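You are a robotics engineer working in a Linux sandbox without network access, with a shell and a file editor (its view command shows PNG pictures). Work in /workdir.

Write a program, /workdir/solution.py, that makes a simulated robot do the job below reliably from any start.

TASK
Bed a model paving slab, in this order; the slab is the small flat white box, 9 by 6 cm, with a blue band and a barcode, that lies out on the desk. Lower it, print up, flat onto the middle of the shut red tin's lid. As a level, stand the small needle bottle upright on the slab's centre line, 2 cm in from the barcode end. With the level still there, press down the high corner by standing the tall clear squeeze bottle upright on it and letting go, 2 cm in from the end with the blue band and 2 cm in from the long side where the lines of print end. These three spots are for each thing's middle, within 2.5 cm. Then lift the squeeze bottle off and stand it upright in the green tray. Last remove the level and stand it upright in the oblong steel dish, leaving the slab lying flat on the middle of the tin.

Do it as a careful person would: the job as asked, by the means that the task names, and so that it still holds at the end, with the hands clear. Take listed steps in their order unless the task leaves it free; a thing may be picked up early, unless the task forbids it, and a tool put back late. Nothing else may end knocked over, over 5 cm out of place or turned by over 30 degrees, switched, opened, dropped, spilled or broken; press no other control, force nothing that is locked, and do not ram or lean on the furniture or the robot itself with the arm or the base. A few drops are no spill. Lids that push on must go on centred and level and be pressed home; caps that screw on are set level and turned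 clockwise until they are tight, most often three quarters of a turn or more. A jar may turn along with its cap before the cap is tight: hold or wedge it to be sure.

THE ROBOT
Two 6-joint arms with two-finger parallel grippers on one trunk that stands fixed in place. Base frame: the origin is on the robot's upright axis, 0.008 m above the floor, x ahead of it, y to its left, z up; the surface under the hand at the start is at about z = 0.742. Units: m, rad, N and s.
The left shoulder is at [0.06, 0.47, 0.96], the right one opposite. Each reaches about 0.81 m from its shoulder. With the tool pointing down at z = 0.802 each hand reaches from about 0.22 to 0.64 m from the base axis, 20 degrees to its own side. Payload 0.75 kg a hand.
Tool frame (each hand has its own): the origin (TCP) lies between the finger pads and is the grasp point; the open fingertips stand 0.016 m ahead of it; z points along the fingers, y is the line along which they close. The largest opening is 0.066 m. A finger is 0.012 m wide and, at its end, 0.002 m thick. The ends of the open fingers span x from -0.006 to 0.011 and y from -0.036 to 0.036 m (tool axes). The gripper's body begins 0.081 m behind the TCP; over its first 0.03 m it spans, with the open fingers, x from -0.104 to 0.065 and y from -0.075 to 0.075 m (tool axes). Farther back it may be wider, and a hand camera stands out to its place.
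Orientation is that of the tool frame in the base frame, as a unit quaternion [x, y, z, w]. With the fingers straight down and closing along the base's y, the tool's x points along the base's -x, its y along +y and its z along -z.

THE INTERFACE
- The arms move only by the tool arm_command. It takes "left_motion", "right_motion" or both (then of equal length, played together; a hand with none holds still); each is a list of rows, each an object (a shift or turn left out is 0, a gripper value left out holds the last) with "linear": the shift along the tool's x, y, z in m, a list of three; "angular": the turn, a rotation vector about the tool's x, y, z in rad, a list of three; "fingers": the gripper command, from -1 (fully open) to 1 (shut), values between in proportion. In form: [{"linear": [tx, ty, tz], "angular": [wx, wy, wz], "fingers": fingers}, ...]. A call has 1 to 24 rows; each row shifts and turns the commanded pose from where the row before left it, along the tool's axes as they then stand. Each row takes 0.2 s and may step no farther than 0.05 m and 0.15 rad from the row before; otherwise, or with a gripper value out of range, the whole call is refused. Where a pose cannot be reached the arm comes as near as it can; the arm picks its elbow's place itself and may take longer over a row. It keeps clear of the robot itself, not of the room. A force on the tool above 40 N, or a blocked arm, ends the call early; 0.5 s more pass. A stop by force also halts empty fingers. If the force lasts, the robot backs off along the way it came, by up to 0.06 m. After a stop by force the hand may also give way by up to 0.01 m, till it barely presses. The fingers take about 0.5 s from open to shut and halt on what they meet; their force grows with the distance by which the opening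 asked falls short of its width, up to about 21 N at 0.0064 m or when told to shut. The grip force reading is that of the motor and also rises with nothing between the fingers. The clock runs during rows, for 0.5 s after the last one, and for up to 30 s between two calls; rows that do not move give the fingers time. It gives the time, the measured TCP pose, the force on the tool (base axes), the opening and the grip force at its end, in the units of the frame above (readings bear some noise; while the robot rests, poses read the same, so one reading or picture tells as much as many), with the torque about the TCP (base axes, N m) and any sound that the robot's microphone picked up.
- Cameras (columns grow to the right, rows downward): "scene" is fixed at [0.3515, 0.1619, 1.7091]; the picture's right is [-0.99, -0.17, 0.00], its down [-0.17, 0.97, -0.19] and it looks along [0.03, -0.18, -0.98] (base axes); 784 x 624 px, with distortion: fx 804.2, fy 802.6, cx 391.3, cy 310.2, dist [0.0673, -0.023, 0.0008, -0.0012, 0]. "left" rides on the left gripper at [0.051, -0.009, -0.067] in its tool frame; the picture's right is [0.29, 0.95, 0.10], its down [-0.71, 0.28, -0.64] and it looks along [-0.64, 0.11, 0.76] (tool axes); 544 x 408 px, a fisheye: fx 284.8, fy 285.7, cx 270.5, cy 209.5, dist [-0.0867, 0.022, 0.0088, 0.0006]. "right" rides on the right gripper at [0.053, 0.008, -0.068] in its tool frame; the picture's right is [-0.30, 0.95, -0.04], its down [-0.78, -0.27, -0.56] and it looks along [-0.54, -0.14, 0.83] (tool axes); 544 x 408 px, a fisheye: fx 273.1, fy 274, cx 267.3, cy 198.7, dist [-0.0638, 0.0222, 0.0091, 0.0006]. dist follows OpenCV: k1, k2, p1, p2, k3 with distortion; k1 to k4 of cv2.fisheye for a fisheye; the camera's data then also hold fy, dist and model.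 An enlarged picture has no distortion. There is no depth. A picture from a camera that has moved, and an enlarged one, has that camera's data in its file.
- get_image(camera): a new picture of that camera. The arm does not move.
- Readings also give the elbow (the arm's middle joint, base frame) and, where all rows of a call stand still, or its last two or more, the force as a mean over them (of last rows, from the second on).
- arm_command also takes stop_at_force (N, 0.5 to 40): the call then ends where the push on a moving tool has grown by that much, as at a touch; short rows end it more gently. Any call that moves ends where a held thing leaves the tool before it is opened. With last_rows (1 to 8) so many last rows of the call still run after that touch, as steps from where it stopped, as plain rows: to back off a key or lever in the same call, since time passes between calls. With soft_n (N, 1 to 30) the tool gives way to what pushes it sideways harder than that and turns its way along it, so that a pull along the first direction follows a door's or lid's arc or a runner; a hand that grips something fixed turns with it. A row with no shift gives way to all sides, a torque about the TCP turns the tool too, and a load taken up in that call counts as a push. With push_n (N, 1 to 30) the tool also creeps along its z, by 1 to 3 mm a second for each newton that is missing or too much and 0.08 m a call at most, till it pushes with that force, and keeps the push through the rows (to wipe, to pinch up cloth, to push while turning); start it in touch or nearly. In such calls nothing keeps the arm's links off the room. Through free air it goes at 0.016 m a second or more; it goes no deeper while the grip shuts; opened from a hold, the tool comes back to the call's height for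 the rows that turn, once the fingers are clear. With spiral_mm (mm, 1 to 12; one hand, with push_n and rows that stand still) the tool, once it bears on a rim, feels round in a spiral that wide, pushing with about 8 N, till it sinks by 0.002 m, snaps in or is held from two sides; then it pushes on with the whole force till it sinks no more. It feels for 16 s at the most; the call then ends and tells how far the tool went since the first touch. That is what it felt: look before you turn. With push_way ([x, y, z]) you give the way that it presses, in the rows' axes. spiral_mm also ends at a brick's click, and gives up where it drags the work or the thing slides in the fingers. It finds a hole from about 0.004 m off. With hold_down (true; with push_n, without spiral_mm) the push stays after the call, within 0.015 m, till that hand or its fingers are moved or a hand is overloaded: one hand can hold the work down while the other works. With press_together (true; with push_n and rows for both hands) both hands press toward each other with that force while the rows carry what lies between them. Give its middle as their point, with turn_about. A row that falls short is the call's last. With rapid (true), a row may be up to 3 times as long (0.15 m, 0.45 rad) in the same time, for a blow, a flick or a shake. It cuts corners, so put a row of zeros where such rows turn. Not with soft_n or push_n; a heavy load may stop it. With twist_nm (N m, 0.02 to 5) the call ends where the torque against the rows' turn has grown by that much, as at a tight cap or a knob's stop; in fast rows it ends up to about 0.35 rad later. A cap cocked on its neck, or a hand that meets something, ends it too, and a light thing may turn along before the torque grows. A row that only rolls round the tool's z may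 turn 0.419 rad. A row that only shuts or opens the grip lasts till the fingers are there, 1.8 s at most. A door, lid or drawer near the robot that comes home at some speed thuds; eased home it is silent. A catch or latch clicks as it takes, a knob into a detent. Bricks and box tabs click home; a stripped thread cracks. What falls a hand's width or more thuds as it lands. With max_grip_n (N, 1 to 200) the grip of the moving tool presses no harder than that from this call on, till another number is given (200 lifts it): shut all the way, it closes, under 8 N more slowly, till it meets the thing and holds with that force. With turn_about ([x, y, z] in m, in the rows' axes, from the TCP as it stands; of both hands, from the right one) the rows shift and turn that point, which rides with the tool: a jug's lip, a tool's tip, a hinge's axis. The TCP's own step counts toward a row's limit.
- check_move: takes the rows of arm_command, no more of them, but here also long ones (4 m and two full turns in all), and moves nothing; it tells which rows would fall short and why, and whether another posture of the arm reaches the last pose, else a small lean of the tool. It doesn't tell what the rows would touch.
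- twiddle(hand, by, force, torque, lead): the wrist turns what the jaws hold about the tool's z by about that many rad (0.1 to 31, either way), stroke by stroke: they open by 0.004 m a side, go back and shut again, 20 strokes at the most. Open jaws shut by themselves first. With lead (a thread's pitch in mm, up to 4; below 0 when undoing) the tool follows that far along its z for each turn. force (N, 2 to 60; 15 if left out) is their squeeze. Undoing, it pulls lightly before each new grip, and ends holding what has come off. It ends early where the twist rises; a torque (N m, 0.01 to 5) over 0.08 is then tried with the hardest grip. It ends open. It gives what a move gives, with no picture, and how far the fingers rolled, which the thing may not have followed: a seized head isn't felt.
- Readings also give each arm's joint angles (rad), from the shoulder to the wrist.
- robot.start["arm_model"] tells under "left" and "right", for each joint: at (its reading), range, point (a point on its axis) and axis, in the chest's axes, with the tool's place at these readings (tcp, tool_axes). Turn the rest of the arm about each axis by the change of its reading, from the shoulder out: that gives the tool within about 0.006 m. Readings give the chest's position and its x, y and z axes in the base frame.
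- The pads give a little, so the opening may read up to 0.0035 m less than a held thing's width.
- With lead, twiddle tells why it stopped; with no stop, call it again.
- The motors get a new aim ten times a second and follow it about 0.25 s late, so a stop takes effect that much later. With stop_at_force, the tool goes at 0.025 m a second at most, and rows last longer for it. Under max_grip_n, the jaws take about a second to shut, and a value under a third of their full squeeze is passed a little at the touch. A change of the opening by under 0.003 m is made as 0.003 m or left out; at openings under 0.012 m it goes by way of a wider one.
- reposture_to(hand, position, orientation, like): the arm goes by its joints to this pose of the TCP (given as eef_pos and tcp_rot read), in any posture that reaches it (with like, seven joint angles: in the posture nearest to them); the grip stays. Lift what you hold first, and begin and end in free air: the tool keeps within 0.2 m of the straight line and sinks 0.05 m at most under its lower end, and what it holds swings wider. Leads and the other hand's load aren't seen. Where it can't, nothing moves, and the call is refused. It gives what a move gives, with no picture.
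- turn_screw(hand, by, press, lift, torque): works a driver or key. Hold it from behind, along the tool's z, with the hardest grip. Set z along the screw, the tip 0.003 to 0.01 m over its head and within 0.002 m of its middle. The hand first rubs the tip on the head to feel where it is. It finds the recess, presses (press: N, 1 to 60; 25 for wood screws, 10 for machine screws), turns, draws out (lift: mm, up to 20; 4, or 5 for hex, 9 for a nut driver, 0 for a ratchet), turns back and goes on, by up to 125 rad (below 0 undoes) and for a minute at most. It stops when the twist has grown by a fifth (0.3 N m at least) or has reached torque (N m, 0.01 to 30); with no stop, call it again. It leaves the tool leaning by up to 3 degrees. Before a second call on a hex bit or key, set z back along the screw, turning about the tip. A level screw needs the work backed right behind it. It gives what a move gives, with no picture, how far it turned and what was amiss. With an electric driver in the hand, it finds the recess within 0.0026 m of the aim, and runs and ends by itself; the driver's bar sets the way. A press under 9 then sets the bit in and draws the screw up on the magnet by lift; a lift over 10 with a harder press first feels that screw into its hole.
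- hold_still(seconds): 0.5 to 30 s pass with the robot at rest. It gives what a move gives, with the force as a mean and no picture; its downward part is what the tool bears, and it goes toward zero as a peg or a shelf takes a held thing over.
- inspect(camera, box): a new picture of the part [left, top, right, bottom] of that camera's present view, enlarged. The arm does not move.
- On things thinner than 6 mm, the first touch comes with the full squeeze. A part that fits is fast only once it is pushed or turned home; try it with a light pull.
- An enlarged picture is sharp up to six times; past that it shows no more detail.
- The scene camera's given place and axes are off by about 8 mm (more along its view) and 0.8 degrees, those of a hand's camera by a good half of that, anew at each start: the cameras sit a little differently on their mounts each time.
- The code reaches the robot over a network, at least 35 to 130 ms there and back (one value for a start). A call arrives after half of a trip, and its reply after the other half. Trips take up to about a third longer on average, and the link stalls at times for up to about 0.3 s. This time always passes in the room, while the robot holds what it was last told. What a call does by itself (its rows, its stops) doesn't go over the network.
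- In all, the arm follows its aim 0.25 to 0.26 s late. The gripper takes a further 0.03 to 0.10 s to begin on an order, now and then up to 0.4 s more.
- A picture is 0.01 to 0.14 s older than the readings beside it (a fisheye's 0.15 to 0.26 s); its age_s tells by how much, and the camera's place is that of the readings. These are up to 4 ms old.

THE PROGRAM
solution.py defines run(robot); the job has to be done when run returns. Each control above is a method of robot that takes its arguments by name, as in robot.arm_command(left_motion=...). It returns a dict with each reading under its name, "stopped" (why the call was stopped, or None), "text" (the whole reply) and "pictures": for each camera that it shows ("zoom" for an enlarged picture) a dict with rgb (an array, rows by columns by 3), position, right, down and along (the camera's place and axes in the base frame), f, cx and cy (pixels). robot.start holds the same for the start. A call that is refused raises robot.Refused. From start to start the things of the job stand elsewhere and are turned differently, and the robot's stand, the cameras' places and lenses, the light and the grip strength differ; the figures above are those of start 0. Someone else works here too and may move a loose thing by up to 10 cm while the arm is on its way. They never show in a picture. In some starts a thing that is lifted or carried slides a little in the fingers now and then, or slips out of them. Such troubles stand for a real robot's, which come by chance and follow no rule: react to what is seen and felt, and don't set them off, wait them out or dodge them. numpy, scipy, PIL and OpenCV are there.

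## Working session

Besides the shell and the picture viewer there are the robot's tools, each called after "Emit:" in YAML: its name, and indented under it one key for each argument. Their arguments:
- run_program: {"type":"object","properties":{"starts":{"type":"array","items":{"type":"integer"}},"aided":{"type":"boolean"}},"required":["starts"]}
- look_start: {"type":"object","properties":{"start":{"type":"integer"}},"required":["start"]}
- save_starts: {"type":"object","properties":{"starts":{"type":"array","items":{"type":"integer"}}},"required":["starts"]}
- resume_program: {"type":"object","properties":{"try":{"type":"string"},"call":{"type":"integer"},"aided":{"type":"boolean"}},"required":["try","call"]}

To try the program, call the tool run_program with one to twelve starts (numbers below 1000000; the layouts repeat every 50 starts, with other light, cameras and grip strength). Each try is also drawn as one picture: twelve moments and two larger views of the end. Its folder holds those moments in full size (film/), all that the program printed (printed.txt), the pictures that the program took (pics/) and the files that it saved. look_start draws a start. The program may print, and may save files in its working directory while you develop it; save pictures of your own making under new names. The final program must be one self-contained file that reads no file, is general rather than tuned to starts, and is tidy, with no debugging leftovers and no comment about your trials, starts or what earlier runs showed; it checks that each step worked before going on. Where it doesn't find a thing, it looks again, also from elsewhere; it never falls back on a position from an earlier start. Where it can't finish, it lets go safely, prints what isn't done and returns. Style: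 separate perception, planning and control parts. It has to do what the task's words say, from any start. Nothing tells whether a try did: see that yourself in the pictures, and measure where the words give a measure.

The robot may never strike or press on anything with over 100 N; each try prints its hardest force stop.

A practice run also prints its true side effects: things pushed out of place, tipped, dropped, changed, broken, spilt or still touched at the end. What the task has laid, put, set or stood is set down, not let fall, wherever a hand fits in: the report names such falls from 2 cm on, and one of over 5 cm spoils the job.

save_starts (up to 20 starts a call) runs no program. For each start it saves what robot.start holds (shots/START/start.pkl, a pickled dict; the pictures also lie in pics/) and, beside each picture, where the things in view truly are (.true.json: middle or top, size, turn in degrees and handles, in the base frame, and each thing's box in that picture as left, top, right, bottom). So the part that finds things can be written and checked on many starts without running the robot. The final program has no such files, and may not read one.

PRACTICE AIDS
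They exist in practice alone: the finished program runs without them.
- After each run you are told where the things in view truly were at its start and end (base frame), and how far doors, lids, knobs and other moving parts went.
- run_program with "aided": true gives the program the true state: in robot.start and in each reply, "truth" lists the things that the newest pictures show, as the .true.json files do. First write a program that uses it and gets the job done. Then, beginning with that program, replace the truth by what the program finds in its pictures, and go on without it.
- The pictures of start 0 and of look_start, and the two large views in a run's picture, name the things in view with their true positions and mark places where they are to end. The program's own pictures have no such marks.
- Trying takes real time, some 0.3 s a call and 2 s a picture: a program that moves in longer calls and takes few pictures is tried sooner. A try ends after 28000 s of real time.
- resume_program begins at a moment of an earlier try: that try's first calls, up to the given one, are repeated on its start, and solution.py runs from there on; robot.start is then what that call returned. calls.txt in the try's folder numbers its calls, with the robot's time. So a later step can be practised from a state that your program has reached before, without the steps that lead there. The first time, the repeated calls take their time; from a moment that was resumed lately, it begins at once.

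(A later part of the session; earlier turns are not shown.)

View /workdir/view/b.png

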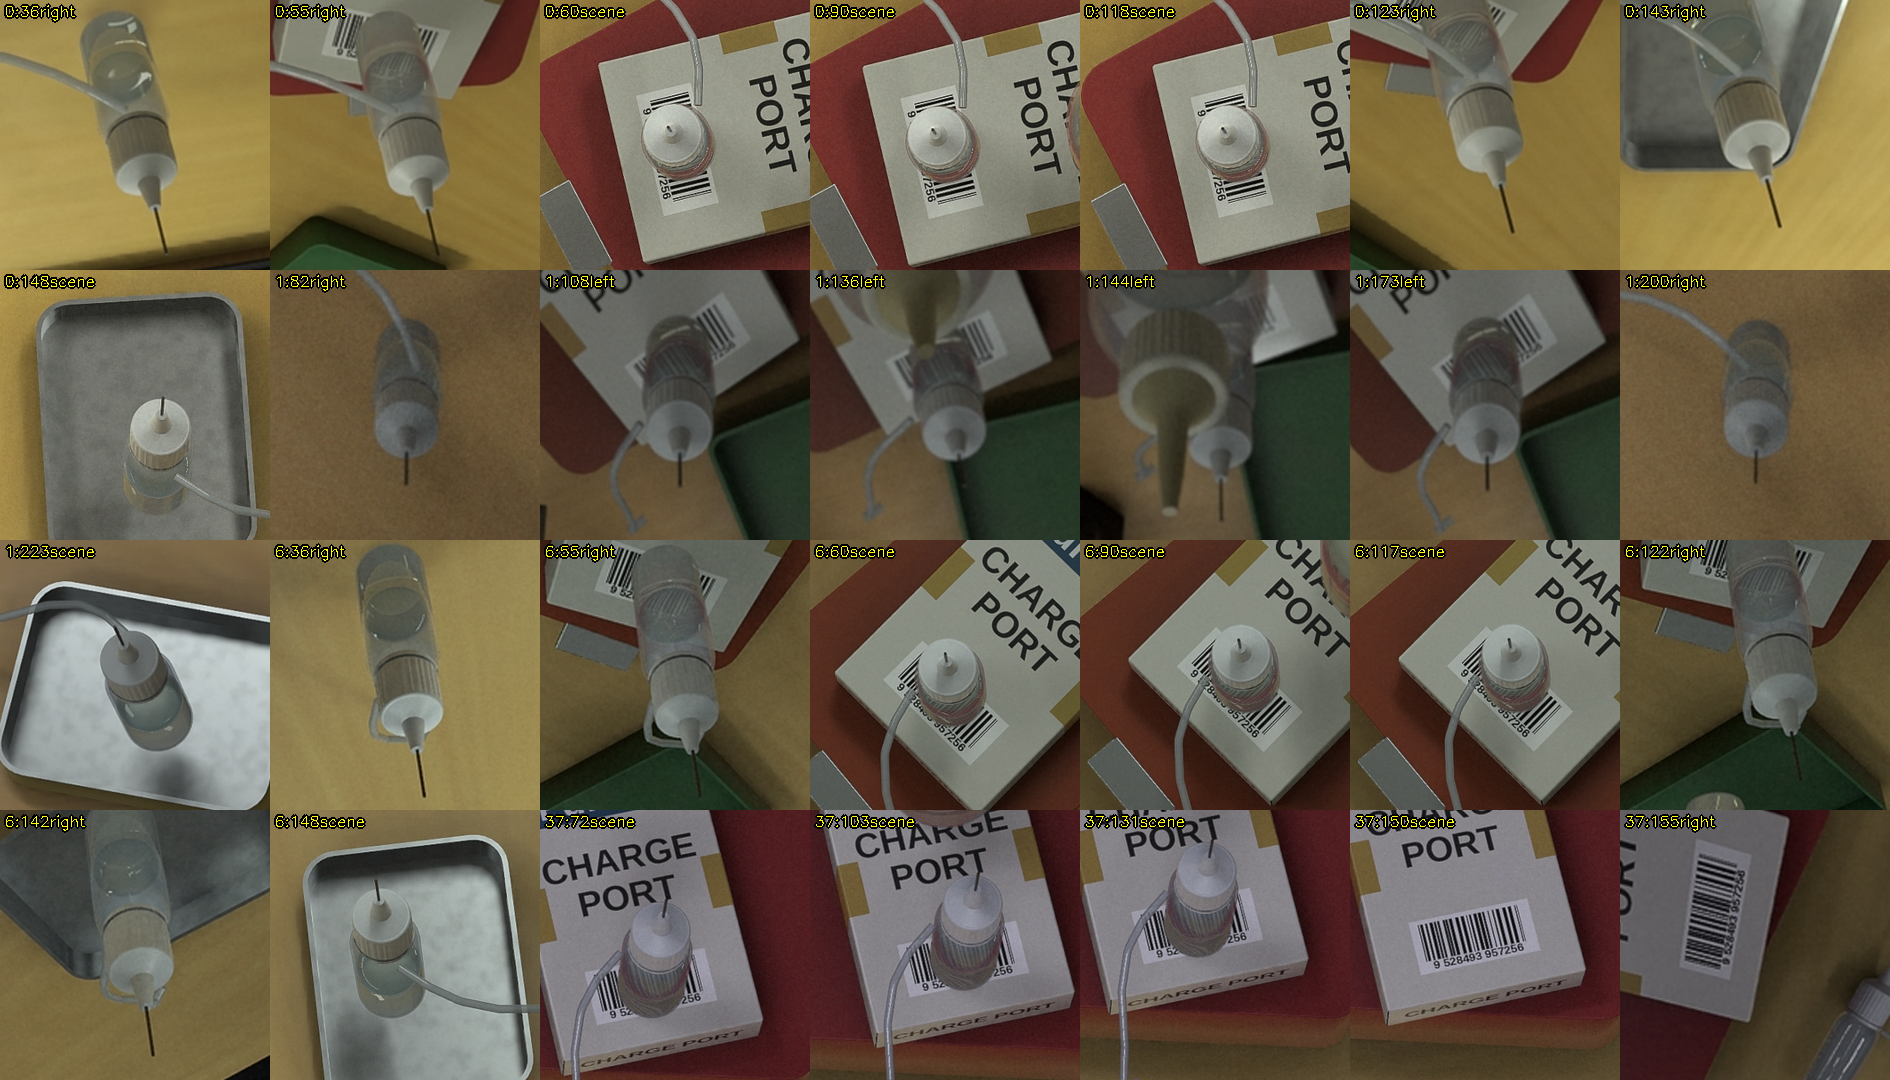

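View /workdir/view/a.png

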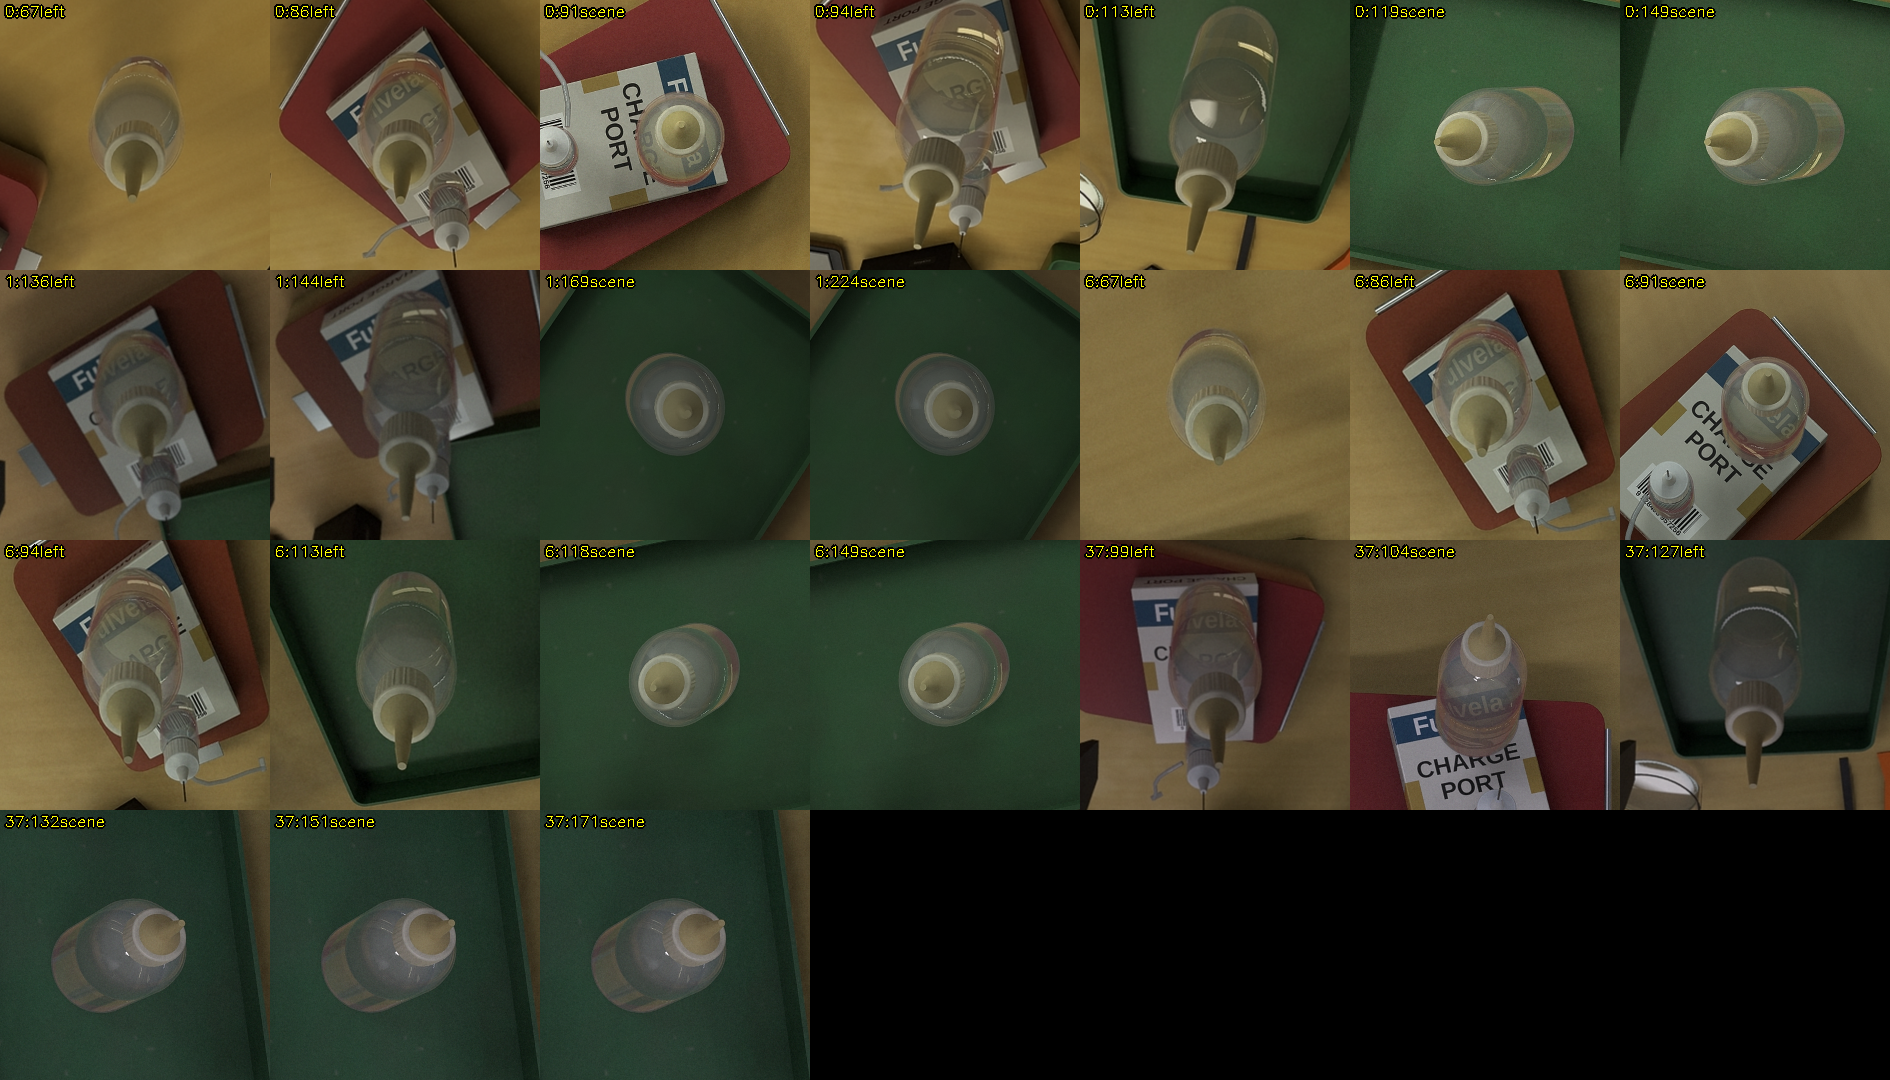

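```bash
cd /workdir && wc -l src/*.py dev/*.py && cat src/1_shapes.py
```

```text
   282 src/1_shapes.py
   410 src/2_vision.py
   111 src/3_eyes.py
   178 src/4_plan.py
   158 src/5_control.py
   161 src/6_job.py
  1300 dev/clean.py
    73 dev/collect.py
     8 dev/common.py
    18 dev/data.py
  1375 dev/debug.py
    10 dev/ed.py
    36 dev/exp_ba.py
    72 dev/exp_edges.py
    41 dev/exp_finger.py
    35 dev/exp_kin.py
    36 dev/geo.py
    12 dev/t_b.py
    11 dev/t_h.py
    28 dev/t_kin.py
    21 dev/t_lag.py
    19 dev/t_lag2.py
    22 dev/t_lag3.py
    21 dev/t_lag4.py
    27 dev/t_plan.py
    13 dev/t_scene.py
    20 dev/t_sheen.py
    23 dev/t_tin.py
    75 dev/tail.py
    19 dev/tile.py
    40 dev/truecam.py
     8 dev/truestart.py
  4663 total
"""Bed a model paving slab on the red tin, level it, press it and clear up.

Perception matches the outlines of the things in the pictures and fuses them in
one filter, which also calibrates the cameras and the arms. Planning picks an
arm, a grip and a path that keep clear of everything. Control drives the soft
joints by their readings. The job checks each step before it takes the next.

The world frame is the base frame, raised so that the desk lies at z = 0.
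"""
from collections import namedtuple

import cv2
import numpy as np
from numpy.linalg import inv, norm
from scipy.ndimage import gaussian_filter1d
from scipy.spatial.transform import Rotation


# =============================================================================
# Geometry: poses are 4 x 4 matrices
# =============================================================================

def pose(position=(0, 0, 0), rotation=None):
    matrix = np.eye(4)
    matrix[:3, 3] = position
    if rotation is not None:
        matrix[:3, :3] = rotation
    return matrix


def turn(x=0.0, y=0.0, z=0.0):
    """The pose that only turns, by this rotation vector."""
    return pose(rotation=cv2.Rodrigues(np.array([x, y, z], float))[0])


def shift(x=0.0, y=0.0, z=0.0):
    return pose((x, y, z))


def nudge(change):
    """The pose of a shift and a rotation vector, six numbers in all."""
    return shift(*change[:3]) @ turn(*change[3:])


def spun(place, angle):
    """A pose turned about the upright through its own origin."""
    return pose(place[:3, 3], turn(z=angle)[:3, :3] @ place[:3, :3])


def carry(place, points):
    return np.asarray(points) @ place[:3, :3].T + place[:3, 3]


def rotation_vector(place):
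    return Rotation.from_matrix(place[:3, :3]).as_rotvec()


def heading(place):
    """A pose's turn about the upright, as told by its y axis."""
    return np.arctan2(-place[0, 1], place[1, 1])


def upright(place, height):
    """A pose set level at a height."""
    return shift(*place[:2, 3], height) @ turn(z=heading(place))


def stands(place):
    return place[2, 2] > 0.9


def wrapped(angle):
    return (angle + np.pi) % (2 * np.pi) - np.pi


def unit(vectors):
    return vectors / np.maximum(norm(vectors, axis=-1, keepdims=True), 1e-12)


def circle(count):
    angles = np.arange(count) * 2 * np.pi / count
    return np.c_[np.cos(angles), np.sin(angles), np.zeros(count)]


def grid(*axes):
    return np.stack(np.meshgrid(*axes, indexing='ij'), -1).reshape(-1, len(axes))


def disc(radius, step):
    """Points of a square grid within a radius of the origin."""
    line = np.arange(-(radius // step), radius // step + 1) * step
    points = grid(line, line)
    return points[norm(points, axis=1) <= radius]


def joined(first, second):
    """Signed distance to a solid from its signed distances along two square directions."""
    outside = np.hypot(np.maximum(first, 0), np.maximum(second, 0))
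    return outside + np.minimum(np.maximum(first, second), 0)


UP = np.array([0.0, 0.0, 1.0])


# =============================================================================
# Shapes: each has its origin in the middle of its foot
# =============================================================================

def outward(points, tangents, sides, eye):
    """Directions that leave an outline squarely, as seen from the eye."""
    normals = unit(np.cross(points - eye, tangents))
    return normals * np.sign(np.sum(normals * sides, axis=1, keepdims=True))


class Box:
    """A flat thing with an oblong outline."""

    def __init__(self, name, colour, half, height, corner, floor=None, sheen=1.0, inset=0.0):
        self.name, self.colour, self.contrast = name, colour, 0.45
        self.half, self.height, self.corner = np.array(half), height, corner
        self.floor = height if floor is None else floor  # where things stand on or in it
        self.sheen = sheen  # a side that is seen at a smaller sine than this takes on the desk's colour
        self.inset = inset  # how far its foot lies inside its rim
        self.width, self.grip_height = 2 * min(half), height / 2
        self.sides = np.repeat(circle(4).round(), 12, axis=0)
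        self.tangents = np.cross(UP, self.sides)
        along = np.tile(np.linspace(-1, 1, 12), 4)[:, None] * self.tangents
        self.rim = self.sides * [*half, 0] + along * [*(self.half - corner), 0]
        self.hull = np.r_[self.rim, self.rim + height * UP]

    def outline(self, eye):
        """Points and normals where its colour ends; fewer on the near sides, where that is less sure."""
        facing = np.sum(unit(eye - self.rim) * self.sides, axis=1)
        points = self.rim + np.where(facing[:, None] > self.sheen, -self.inset * self.sides, self.height * UP)
        kept = (facing < 0.05) | (np.arange(len(points)) % 2 == 0)
        return points[kept], outward(points, self.tangents, self.sides, eye)[kept]

    def beside(self, points):
        """Level distance of points from the footprint."""
        over = np.abs(points[..., :2]) - self.half + self.corner
        return joined(over[..., 0], over[..., 1]) - self.corner

    def distance(self, points):
        beside = self.beside(points)
        wall = joined(np.abs(beside), points[..., 2] - self.height)
        return np.minimum(wall, joined(beside, points[..., 2] - self.floor))


class Bottle:
    """A stack of cylinders (foot, top, radius), of which the last is a thin spout."""

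    def __init__(self, name, parts, grip_height, tether=()):
        self.name, self.colour, self.contrast = name, 'pale', 0.22
        self.parts, self.grip_height = parts, grip_height
        self.tether = np.reshape(tether, (-1, 3))
        self.width, self.height = 2 * parts[0][2], parts[-1][1]
        rings = [circle(10) * radius + z * UP for foot, top, radius in parts for z in (foot, top)]
        self.hull = np.concatenate(rings + [self.tether])

    def outline(self, eye):
        found = []
        for foot, top, radius in self.parts[:-1]:
            sides = circle(24)
            facing = sides @ eye > radius
            for z, end_facing in ((foot, eye[2] < foot), (top, eye[2] > top)):
                found += [(side * radius + z * UP, (-side[1], side[0], 0), side)
                          for side in sides[facing != end_facing]]
            away = np.hypot(*eye[:2])
            if away > radius:
                count = int((top - foot) * away / norm(eye - top * UP) / (0.26 * radius))
                for angle in np.arctan2(eye[1], eye[0]) + np.arccos(radius / away) * np.array([-1, 1]):
                    side = np.array([np.cos(angle), np.sin(angle), 0])
                    found += [(side * radius + z * UP, UP, side) for z in np.linspace(foot, top, count)]
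        points, tangents, sides = np.array(found).transpose(1, 0, 2)
        normals = outward(points, tangents, sides, eye)
        past = unit(points - eye)[:, None] * np.linspace(-0.1, 0.1, 41)[:, None]
        free = self.body_distance((points + 0.001 * normals)[:, None] + past).min(axis=1) > 0
        return points[free], normals[free]

    def beside(self, points):
        return norm(points[..., :2], axis=-1) - self.width / 2

    def body_distance(self, points):
        away, z = np.hypot(points[..., 0], points[..., 1]), points[..., 2]
        return np.min([joined(away - radius, np.maximum(foot - z, z - top))
                       for foot, top, radius in self.parts], axis=0)

    def distance(self, points):
        return np.min([self.body_distance(points)]
                      + [norm(points - knot, axis=-1) for knot in self.tether], axis=0)


SLAB = Box('slab', 'pale', (0.030, 0.045), 0.016, corner=0.003)
TIN = Box('red tin', 'red', (0.049, 0.065), 0.038, corner=0.013, sheen=0.33, inset=0.001)
DISH = Box('steel dish', 'pale', (0.040, 0.030), 0.012, corner=0.010, floor=0.001)
TRAY = Box('green tray', 'green', (0.060, 0.090), 0.020, corner=0.009, floor=0.0015, sheen=0.33, inset=0.002)
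LEVEL = Bottle('needle bottle', [(0.0005, 0.034, 0.0095), (0.034, 0.052, 0.008), (0.052, 0.077, 0.002)],
               grip_height=0.025,
               tether=[(-0.004, 0.012, 0.042), (-0.012, 0.0175, 0.0405), (-0.020, 0.021, 0.038),
                       (-0.030, 0.0215, 0.0325), (-0.040, 0.020, 0.027), (-0.049, 0.019, 0.0215),
                       (-0.056, 0.019, 0.016)])
PRESS = Bottle('squeeze bottle', [(0.001, 0.061, 0.019), (0.061, 0.068, 0.016), (0.068, 0.088, 0.010),
                                  (0.088, 0.115, 0.003)], grip_height=0.044)
THINGS = (TIN, TRAY, SLAB, DISH, PRESS, LEVEL)

FULL_OPENING = 0.066
FINGERTIPS = np.array([0.0035, 0.0, 0.016])  # midway between the fingers' ends, in the tool frame


class Fingertip:
    """The outline of one open finger's end as the hand's camera sees it, in the tool frame."""
    colour, contrast = 'dark', 0.6

    def __init__(self, side):
        back = np.linspace(0.002, 0.022, 10)[:, None]
        outer, inner, mirror = np.array([0.21, 0.39, -1]), np.array([-0.19, 0, -1]), [1, side, 1]
        self.points = np.r_[[0.0086, 0.036, 0.016] + back * outer,
                            np.linspace([0.0066, 0.0337, 0.016], [0.0006, 0.0337, 0.016], 5),
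                            [-0.0014, 0.0337, 0.016] + back * inner] * mirror
        self.tangents = np.repeat([outer, [1, 0, 0], inner], (10, 5, 10), axis=0) * mirror
        self.sides = np.repeat([[0, 1, 0], UP, [-1, 0, 0]], (10, 5, 10), axis=0) * mirror

    def outline(self, eye):
        return self.points, outward(self.points, self.tangents, self.sides, eye)


def finger_points(side, opening):
    """Points along the edges of one finger, which widens toward the gripper's body."""
    back, across, out = grid([0, 0.008, 0.016, 0.028, 0.04, 0.055, 0.07, 0.085, 0.097], [-1, 0, 1], [0, 1]).T
    return FINGERTIPS + np.c_[across * (0.005 + 0.23 * back),
                              side * (opening / 2 + out * (0.003 + 0.41 * back)), -back]


BODY_POINTS = np.concatenate([
    grid([-0.03, 0, 0.03], np.linspace(-0.075, 0.075, 9), [-0.081]),  # palm
    grid([-0.04, 0, 0.04], [-0.1, -0.085, 0.085, 0.1], [-0.105]),  # the fingers' rails
    grid([-0.104, -0.085, -0.065, -0.045], [-0.035, -0.012, 0.012, 0.035], [-0.081, -0.13]),  # motor
    circle(8) * 0.045 - 0.15 * UP, circle(8) * 0.045 - 0.2 * UP])  # wrist


def hand_points(lens, opening):
    """Points all over a gripper whose camera has the pose lens, in the tool frame."""
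    housing = carry(lens, grid([-0.013, 0, 0.013], [-0.013, 0, 0.013], [-0.024, 0.002]))
    return np.r_[finger_points(1, opening), finger_points(-1, opening), BODY_POINTS, housing]


class Linkage:
    """An arm's geometry, with the angles: swing, upper arm, elbow, forearm roll, wrist, tool roll."""
    LOW = np.array([-2.9, -1.2, 0.55, -2.6, 0.25, -2.9])
    HIGH = np.array([2.9, 1.35, 2.7, 2.6, 2.12, 2.9])

    def __init__(self, model, chest):
        points = np.array(model['point'])
        self.shoulder = points[1] + chest
        self.upper, self.fore = norm(points[3] - points[1]), norm(points[5] - points[3])
        self.hand = norm(np.array(model['tcp']) - points[5])

    def frames(self, angles):
        """The poses of the elbow, the wrist and the tool."""
        swing, upper, elbow, twist, wrist, roll = angles
        at_elbow = pose(self.shoulder) @ turn(z=swing) @ turn(y=upper) @ shift(z=self.upper)
        at_wrist = at_elbow @ turn(y=elbow) @ shift(z=self.fore)
        return at_elbow, at_wrist, at_wrist @ turn(z=twist) @ turn(y=wrist) @ turn(z=roll) @ shift(z=self.hand)

    def tool(self, angles):
        return self.frames(angles)[2]

    def angles(self, tool):
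        x, y, z = tool[:3, 3] - self.hand * tool[:3, 2] - self.shoulder
        bend = (x * x + y * y + z * z - self.upper ** 2 - self.fore ** 2) / (2 * self.upper * self.fore)
        elbow = np.arccos(np.clip(bend, -1, 1))
        swing = np.arctan2(y, x)
        upper = (np.arctan2(np.hypot(x, y), z)
                 - np.arctan2(self.fore * np.sin(elbow), self.upper + self.fore * np.cos(elbow)))
        rest = turn(y=-upper - elbow) @ turn(z=-swing) @ tool
        return np.array([swing, upper, elbow, np.arctan2(rest[1, 2], rest[0, 2]),
                         np.arccos(np.clip(rest[2, 2], -1, 1)), np.arctan2(rest[2, 1], -rest[2, 0])])

    def allows(self, angles):
        return bool(np.all(angles > self.LOW) and np.all(angles < self.HIGH))
```

```bash
cd /workdir && cat src/2_vision.py
```

```text
# =============================================================================
# Perception: outlines in one picture
# =============================================================================

class View:
    """A picture with its lens, and maps of how its colours differ from the bare desk's."""

    def __init__(self, picture, eye, reading=None, shrink=1):
        self.eye, self.reading = eye, reading
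        axes = np.c_[picture['right'], picture['down'], picture['along']]
        self.told = pose(picture['position'], Rotation.from_matrix(axes).as_matrix())
        self.fisheye, self.distortion = picture.get('model') == 'fisheye', picture.get('dist')
        self.focal = np.array([picture['f'], picture.get('fy', picture['f'])]) / shrink
        self.centre = (np.array([picture['cx'], picture['cy']]) + 0.5) / shrink - 0.5
        rgb = cv2.resize(np.float32(picture['rgb']), None, fx=1 / shrink, fy=1 / shrink,
                         interpolation=cv2.INTER_AREA)
        self.size = np.array(rgb.shape[1::-1])
        red, green, blue = np.log(cv2.GaussianBlur(rgb, (0, 0), 0.7) + 8).transpose(2, 0, 1)
        light = (red + green + blue) / 3
        cool = blue - (red + green) / 2
        warm = red - green + cool / 4
        desk = np.abs(warm) <= max(0.22, np.percentile(np.abs(warm), 5))
        desk &= light >= np.percentile(light[desk], 80) - 0.7
        desk &= cool <= np.percentile(cool[desk], 5) + 0.22
        light, cool, warm = (value - np.median(value[desk]) for value in (light, cool, warm))
        self.maps = {'rgb': rgb, 'dark': -light, 'red': warm / 0.6, 'green': -warm / 0.4,
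                     'pale': cool / 0.45 - np.abs(warm) / 0.35, 'blue': blue - red,
                     'hidden': np.zeros_like(light)}
        if self.fisheye:
            field = np.zeros_like(light)
            cv2.fillConvexPoly(field, np.int32(self.pixels(circle(36) + 0.55 * UP)), 1.0)
            self.maps['hidden'] = 1 - field

    def pixels(self, points):
        """Where points of the camera's frame show in the picture."""
        x, y, z = np.moveaxis(points, -1, 0)
        if self.fisheye:
            away = np.maximum(np.hypot(x, y), 1e-9)
            angle = np.minimum(np.arctan2(away, z), 1.6)
            scale = angle * np.polyval([*self.distortion[::-1], 1], angle * angle) / away
            x, y = x * scale, y * scale
        else:
            x, y = np.clip([x, y] / np.maximum(z, 1e-3), -1, 1)
            if self.distortion is not None:
                k1, k2, p1, p2, k3 = self.distortion
                square = x * x + y * y
                scale = 1 + square * (k1 + square * (k2 + square * k3)) + 2 * (p1 * y + p2 * x)
                x, y = x * scale + p2 * square, y * scale + p1 * square
        return np.stack([x, y], -1) * self.focal + self.centre

    def sample(self, name, pixels):
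        """A map's values at pixels; beyond the picture everything counts as hidden."""
        source, rows = self.maps[name], np.float32(pixels).reshape(-1, pixels.shape[-2], 2)
        border = cv2.BORDER_CONSTANT if name == 'hidden' else cv2.BORDER_REPLICATE
        values = cv2.remap(source, rows, None, cv2.INTER_LINEAR, borderMode=border, borderValue=1.0)
        return values.reshape(pixels.shape[:-1] + source.shape[2:])

    def hide(self, points, margin):
        """Mark what lies behind a convex body, given in the camera's frame, as hidden."""
        hull = cv2.convexHull(np.int32(self.pixels(points)))
        cv2.fillConvexPoly(self.maps['hidden'], hull, 1.0)
        cv2.polylines(self.maps['hidden'], [hull], True, 1.0, 2 * margin + 1)


class Sighting:
    """The edges that were found along a shape's outline in one view."""

    def __init__(self, view, shape, seen, points, pixels, normals, visible, support):
        self.view, self.shape = view, shape
        self.seen = seen  # the shape's pose in the camera's frame
        self.points, self.pixels, self.normals = points, pixels, normals
        self.visible = visible  # the share of the outline that is in view
        self.support = support  # the share of that which shows an edge
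        per_side = 0.3 + 0.0003 * view.focal[0] / norm(seen[:3, 3])
        spread = (0.25 * np.eye(len(points)) + 0.16
                  + per_side ** 2 * np.exp(4 * (normals @ normals.T - 1)))
        self.weights = inv(np.linalg.cholesky(spread))

    @property
    def strength(self):
        return self.visible * self.support

    def misfit(self, seen):
        """How far the edges lie off the outline at a pose, in standard deviations."""
        off = self.view.pixels(carry(seen, self.points)) - self.pixels
        return self.weights @ np.sum(off * self.normals, axis=1)


def outline_score(view, shape, seen, shifts, gap=0.003):
    """How well a shape's outline fits when it is shifted in the camera's frame, 1 at best."""
    points, normals = shape.outline(inv(seen)[:3, 3])
    probes = carry(seen, [points - gap * normals, points + gap * normals])
    pixels = view.pixels(np.float32(probes) + np.float32(shifts)[:, None, None])
    values = view.sample(shape.colour, pixels)
    contrast = np.clip((values[:, 0] - values[:, 1]) / shape.contrast, -1, 1)
    return np.where(view.sample('hidden', pixels).max(axis=1) > 0, 0.3, contrast).mean(axis=1)


def scan(view, camera, shape, rest, spots, turns, count=1):
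    """The best distinct poses of a shape that rests at one of the spots, in one of the turns."""
    to_camera = inv(camera)
    tile = 0.15 * (camera[2, 3] - rest[2, 3])
    _, groups = np.unique(np.round(spots / tile), axis=0, return_inverse=True)
    found = []
    for group in np.unique(groups):
        near = spots[groups.ravel() == group]
        middle = near.mean(axis=0)
        for angle in turns:
            seen = to_camera @ shift(*middle) @ turn(z=angle) @ rest
            scores = outline_score(view, shape, seen, (near - middle) @ to_camera[:3, :2].T)
            found.append((scores.max(), shift(*near[scores.argmax()]) @ turn(z=angle) @ rest))
    best = []
    for score, place in sorted(found, key=lambda item: -item[0]):
        if score > 0.4 and len(best) < count and all(norm((place - other)[:2, 3]) > 0.02 for other in best):
            best.append(place)
    return best


def find_edges(view, shape, pixels, normals, reach):
    """Offsets along the normals of the edges where a shape's colour ends, and which are real."""
    steps = np.arange(-reach - 4, reach + 4.01, 0.5)
    line = pixels[:, None] + steps[:, None] * normals[:, None]
    colour, rows = view.sample(shape.colour, line), np.arange(len(pixels))
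    slope = -gaussian_filter1d(colour, 2.5, axis=1, order=1)
    peak = np.where(np.abs(steps) <= reach, slope * (1 - 0.4 * (steps / reach) ** 2), -np.inf).argmax(axis=1)
    peak = np.clip(peak, 7, len(steps) - 8)
    real = colour[rows, peak - 7] - colour[rows, peak + 7] > 0.55 * shape.contrast
    if not isinstance(shape, Bottle):  # an opaque edge is placed best by all three colours
        slope = norm(gaussian_filter1d(view.sample('rgb', line), 1.4, axis=1, order=1), axis=2)
        peak = np.where(np.abs(steps - steps[peak, None]) <= 1.5, slope, 0).argmax(axis=1)
    before, at, after = (slope[rows, peak + k] for k in (-1, 0, 1))
    fraction = np.clip((after - before) / np.maximum(4 * at - 2 * before - 2 * after, 1e-9), -0.5, 0.5)
    return steps[peak] + 0.5 * fraction, real


def lock_on(view, shape, seen, freedom=(0.01, 0.01, 0.006, 0.04, 0.04, 0.1)):
    """Fit a shape's pose in the camera's frame to the edges near it; None without enough of them."""
    freedom = np.array(freedom)
    for reach in (0.005, 0.003, 0.002):
        points, directions = shape.outline(inv(seen)[:3, 3])
        pixels = view.pixels(carry(seen, points))
        across = view.pixels(carry(seen, points + 0.001 * directions)) - pixels
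        normals, per_metre = unit(across), 1000 * np.median(norm(across, axis=1))
        offsets, real = find_edges(view, shape, pixels, normals, np.clip(reach * per_metre, 2.5, 3000 * reach))
        in_view = view.sample('hidden', np.array([pixels - 4 * normals, pixels + 4 * normals])).max(axis=0) == 0
        real &= in_view
        if real.sum() < 10:
            return None
        slopes = np.array([np.sum((view.pixels(carry(seen @ nudge(1e-3 * change), points)) - pixels) * normals, 1)
                           for change in np.diag(freedom)]).T * 1e3
        tolerance, change = 0.9 + 0.0005 * per_metre, np.zeros(6)
        for scale in tolerance * np.array([4, 2, 1, 0.7, 0.5]):
            weighted = slopes.T * real / (1 + ((offsets - slopes @ change) / scale) ** 2) / tolerance ** 2
            change = np.linalg.solve(weighted @ slopes + 3 * np.eye(6), weighted @ offsets)
        seen = seen @ nudge(change * freedom)
    good = real & (np.abs(offsets - slopes @ change) < tolerance)
    if good.sum() < 10:
        return None
    edges = pixels + offsets[:, None] * normals
    return Sighting(view, shape, seen, points[good], edges[good], normals[good],
                    in_view.mean(), good.sum() / in_view.sum())


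def band_contrast(view, seen):
    """How much bluer the slab's +y end is than its other end."""
    band = grid(np.linspace(-0.026, 0.026, 14), np.linspace(0.028, 0.039, 5), [SLAB.height])
    blue = view.sample('blue', view.pixels(carry(seen, [band, band * [1, -1, 1]])))
    return np.subtract(*np.percentile(blue, 75, axis=1))


def tether_turn(view, seen):
    """The turn about its axis at which the needle bottle's tether shows best, and how clearly."""
    knots = LEVEL.tether[1:]
    knots = np.r_[knots, (knots[1:] + knots[:-1]) / 2]
    angles, scores = np.radians(np.arange(0, 360, 2)), []
    for angle in angles:
        points = carry(seen @ turn(z=angle), knots)
        aside = 0.004 * unit(np.cross(points, points[5] - points[0]))
        pixels = view.pixels(np.array([points, points - aside, points + aside]))
        on, *off = view.sample('pale', pixels)
        ridge = np.clip((on - np.max(off, axis=0)) / 0.15, -0.3, 1)
        scores.append(np.mean(ridge * (view.sample('hidden', pixels[0]) == 0)))
    return angles[np.argmax(scores)], max(scores)


def looks_right(sighting):
    """Whether the inside of an outline suits the thing that it is taken for."""
    view, shape, seen = sighting.view, sighting.shape, sighting.seen
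    if isinstance(shape, Bottle):
        inside, outside = view.sample('dark', sighting.pixels + [-3 * sighting.normals, 3 * sighting.normals])
        return np.median(inside - outside) < 0.35
    return True


def sight(view, camera, shape, rest, spots, turns, count=1):
    """Sightings of a shape at the best of the given spots and turns, the strongest first."""
    found = [lock_on(view, shape, inv(camera) @ place)
             for place in scan(view, camera, shape, rest, spots, turns, count)]
    found = [each for each in found if each and each.support > 0.55 and each.visible > 0.3 and looks_right(each)]
    return sorted(found, key=lambda each: -each.strength)


def sight_fingertips(view, seen):
    """Sightings of both open fingers, with the tool near the pose seen; none unless both are clear."""
    found = []
    for tip in (Fingertip(1), Fingertip(-1)):
        shifts = np.pad(disc(0.018, 0.0006), ((0, 0), (0, 1)))
        best = shifts[outline_score(view, tip, seen, shifts, gap=0.001).argmax()]
        found.append(lock_on(view, tip, shift(*best) @ seen, (0.002, 0.002, 0.002, 0.03, 0.03, 0.03)))
    return found if all(each and each.strength > 0.8 for each in found) else []


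class DeskMap:
    """Where the desk is bare, cluttered or taken by a dark block, as the scene camera shows it."""
    STEP = 0.004
    CORNER = np.array([-0.3, -1.3])
    SHAPE = (325, 650)

    def __init__(self, view, camera):
        self.view, self.camera = view, camera
        self.spots = self.CORNER + self.STEP * np.moveaxis(np.indices(self.SHAPE), 0, -1)
        pixels = view.pixels(carry(inv(camera), np.pad(self.spots, ((0, 0), (0, 0), (0, 1)))))
        pale, red, dark, hidden = (view.sample(name, pixels) for name in ('pale', 'red', 'dark', 'hidden'))
        self.bare = (pale < 0.55) & (np.abs(red) < 0.25) & (dark < 0.9) & (hidden == 0)
        self.top = np.zeros(self.SHAPE, np.uint8)
        wide = cv2.findNonZero(self.opened(self.bare, 0.03))
        if wide is not None:
            cv2.fillConvexPoly(self.top, cv2.convexHull(wide), 1)
        self.dark = (dark > 1.0) & (hidden == 0)
        self.gaps = {}
        self.leave_out({})

    def opened(self, mask, size):
        """A mask without its parts that are narrower than size."""
        brush = cv2.getStructuringElement(cv2.MORPH_ELLIPSE, (int(size / self.STEP) | 1,) * 2)
        return cv2.morphologyEx(np.uint8(mask), cv2.MORPH_OPEN, brush)

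    def depth(self, mask):
        """How far each cell lies inside a mask."""
        return self.STEP * np.minimum(cv2.distanceTransform(np.uint8(mask), cv2.DIST_L2, 5), 1000)

    def likely_spots(self, shape):
        """The spots on the desk at which a shape's middle may be."""
        near_desk = self.depth(self.top == 0) < 0.03
        if isinstance(shape, Bottle):
            return self.spots[near_desk]
        covered = self.depth(~self.bare) / shape.width
        return self.spots[near_desk & (covered > 0.25) & (covered < 0.9)]

    def leave_out(self, places):
        """Work out the distances to everything but the things at these places."""
        known = np.zeros(self.SHAPE, np.uint8)
        eye = self.camera[:3, 3]
        for shape, place in places.items():
            points = carry(place, shape.hull)
            shadow = eye[:2] + (points - eye)[:, :2] * eye[2] / (eye[2] - points[:, 2:])
            cv2.fillConvexPoly(known, cv2.convexHull(np.int32((shadow - self.CORNER) / self.STEP)[:, ::-1]), 1)
        known = self.depth(known == 0) < 0.012
        other = ~self.bare & ~known & (self.depth(self.top) > 0.012)
        self.gaps = {'block': self.depth(self.opened(other & self.dark, 0.04) == 0),
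                     'clutter': self.depth(self.opened(other, 0.02) == 0),
                     'room': self.depth((self.bare | known) & (self.top > 0))}

    def gap(self, kind, points):
        """Level distance of points to the nearest 'block', 'clutter' or end of free 'room'."""
        cells = np.clip(np.round((points[..., :2] - self.CORNER) / self.STEP), 0, np.subtract(self.SHAPE, 1))
        return self.gaps[kind][tuple(np.moveaxis(cells.astype(int), -1, 0))]


# =============================================================================
# Perception: one estimate from all pictures
# =============================================================================

class World:
    """A Kalman filter over the things' places and the errors of the cameras and the arms."""
    DRIFT = np.array([0.0012] * 3 + [0.004] * 3)  # what an arm's error varies by with posture
    LOOSE = np.array([0.1, 0.1, 0.5])

    def __init__(self, linkages):
        self.linkages = linkages
        spreads = {'desk': [0.015], 'scene': [0.008, 0.008, 0.013, 0.013, 0.013, 0.008]}
        spreads.update({shape: self.LOOSE for shape in THINGS})
        for hand in linkages:
            spreads[hand, 'joints'] = [0.01, 0.004, 0.004, 0.035, 0.033, 0.03]
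            spreads[hand, 'stand'] = [0.003, 0.003, 0.0015, 0.003, 0.003, 0.003]
            spreads[hand, 'lens'] = [0.005] * 3 + [0.006] * 3
            spreads[hand, 'drift'] = self.DRIFT
        ends = np.cumsum([len(spread) for spread in spreads.values()])
        self.slots = {key: np.arange(end - len(spread), end) for (key, spread), end in zip(spreads.items(), ends)}
        self.state = np.zeros(ends[-1])
        self.state[self.slots['desk']] = 0.75  # a usual desk's height, until the cameras have measured it
        self.spread = np.diag(np.concatenate(list(spreads.values())) ** 2)
        self.rests = {}  # how each known thing rests: its height and its posture
        self.last_reading = {}
        self.desk = None

    def part(self, key, state=None):
        return (self.state if state is None else state)[self.slots[key]]

    def stand(self, hand, state=None):
        shoulder = self.linkages[hand].shoulder
        return (pose(shoulder - self.part('desk', state) * UP)
                @ nudge(self.part((hand, 'stand'), state)) @ pose(-shoulder))

    def tool(self, hand, angles, state=None):
        """Where a tool truly is when its arm reads these angles."""
        tool = self.linkages[hand].tool(angles + self.part((hand, 'joints'), state))
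        return self.stand(hand, state) @ tool @ nudge(self.part((hand, 'drift'), state))

    def angles(self, hand, tool):
        """The angles that an arm reads when its tool truly is at this pose."""
        tool = inv(self.stand(hand)) @ tool @ inv(nudge(self.part((hand, 'drift'))))
        return self.linkages[hand].angles(tool) - self.part((hand, 'joints'))

    def lens(self, view, state=None):
        """A hand's camera in its tool's frame, or the scene camera in the base frame."""
        told = view.told if view.eye == 'scene' else inv(view.reading) @ view.told
        error = self.part('scene' if view.eye == 'scene' else (view.eye, 'lens'), state)
        return pose(told[:3, 3] + error[:3], turn(*error[3:])[:3, :3] @ told[:3, :3])

    def camera(self, view, state=None):
        if view.eye == 'scene':
            return pose(-self.part('desk', state) * UP) @ self.lens(view, state)
        return self.tool(view.eye, self.linkages[view.eye].angles(view.reading), state) @ self.lens(view, state)

    def place(self, shape, state=None):
        x, y, angle = self.part(shape, state)
        return shift(x, y) @ turn(z=angle) @ self.rests[shape]

    def places(self):
        return {shape: self.place(shape) for shape in self.rests}

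    def put(self, shape, place, spread=LOOSE):
        """Forget where a thing was, and take it to be near this place."""
        angle = heading(place)
        self.state[self.slots[shape]] = [*place[:2, 3], angle]
        self.rests[shape] = turn(z=-angle) @ shift(*-place[:2, 3]) @ place
        self.spread = self.loosened(self.spread, shape, spread)

    def lose(self, shape):
        self.rests.pop(shape, None)

    def loosened(self, spread, shape, by=LOOSE):
        spread, slots = spread.copy(), self.slots[shape]
        spread[slots, :] = spread[:, slots] = 0
        spread[slots, slots] = np.square(by)
        if isinstance(shape, Bottle) and self.rests[shape][2, 2] > 0.9:
            spread[slots[2], slots[2]] = 1e-8  # a round outline tells no turn
        return spread

    def absorb(self, view, sightings):
        """Fuse one view's sightings; gives the things that were confirmed and those that had moved."""
        if view.eye != 'scene':
            self.let_drift(view)
        sightings, spread, moved = list(sightings), self.spread, set()
        while sightings:
            surprise, state, new_spread = self.fuse(view, sightings, spread)
            suspects = [each for each in sightings if each.shape in THINGS]
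            if surprise < 22 + 7 * len(sightings) or not suspects:
                self.state, self.spread = state, new_spread
                break
            odd = min(suspects, key=lambda one: self.fuse(view, [s for s in sightings if s is not one], spread)[0])
            if odd.shape not in moved and odd.strength > 0.6:
                moved.add(odd.shape)
            else:
                moved.discard(odd.shape)
                sightings.remove(odd)
            spread = self.spread
            for shape in moved:
                spread = self.loosened(spread, shape)
        return {each.shape for each in sightings}, moved

    def let_drift(self, view):
        step = inv(self.last_reading.get(view.eye, view.reading)) @ view.reading
        self.last_reading[view.eye] = view.reading
        kept = np.exp(-0.02 - norm(step[:3, 3]) / 0.3 - norm(rotation_vector(step)) / 2)
        slots = self.slots[view.eye, 'drift']
        self.state[slots] *= kept
        self.spread[slots, :] *= kept
        self.spread[:, slots] *= kept
        self.spread[slots, slots] += (1 - kept ** 2) * self.DRIFT ** 2

    def fuse(self, view, sightings, spread):
        """An iterated Kalman update: how surprising the sightings are, the new state and its spread."""
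        if not sightings:
            return 0.0, self.state, spread

        def misfit(state):
            to_camera = inv(self.camera(view, state))
            return np.concatenate([each.misfit(to_camera @ self.place(each.shape, state) if each.shape in THINGS
                                               else inv(self.lens(view, state))) for each in sightings])

        keys = ['scene'] if view.eye == 'scene' else [(view.eye, k) for k in ('joints', 'stand', 'lens', 'drift')]
        keys += ['desk'] + [each.shape for each in sightings if each.shape in THINGS]
        slots = np.concatenate([self.slots[key] for key in keys])
        state = self.state
        for _ in range(5):
            off = misfit(state)
            slopes = np.array([misfit(state + 1e-6 * step) - off for step in np.eye(len(state))[slots]]).T / 1e-6
            news = slopes @ (state - self.state)[slots] - off
            shared = spread[:, slots] @ slopes.T
            weights = inv(slopes @ shared[slots] + np.eye(len(off)))
            state, before = self.state + shared @ weights @ news, state
            if np.abs(state - before).max() < 1e-3:
                break
        surprise = news @ weights @ news - sum(np.sum(each.misfit(each.seen) ** 2) for each in sightings)
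        spread = spread - shared @ weights @ shared.T
        return surprise, state, (spread + spread.T) / 2
```

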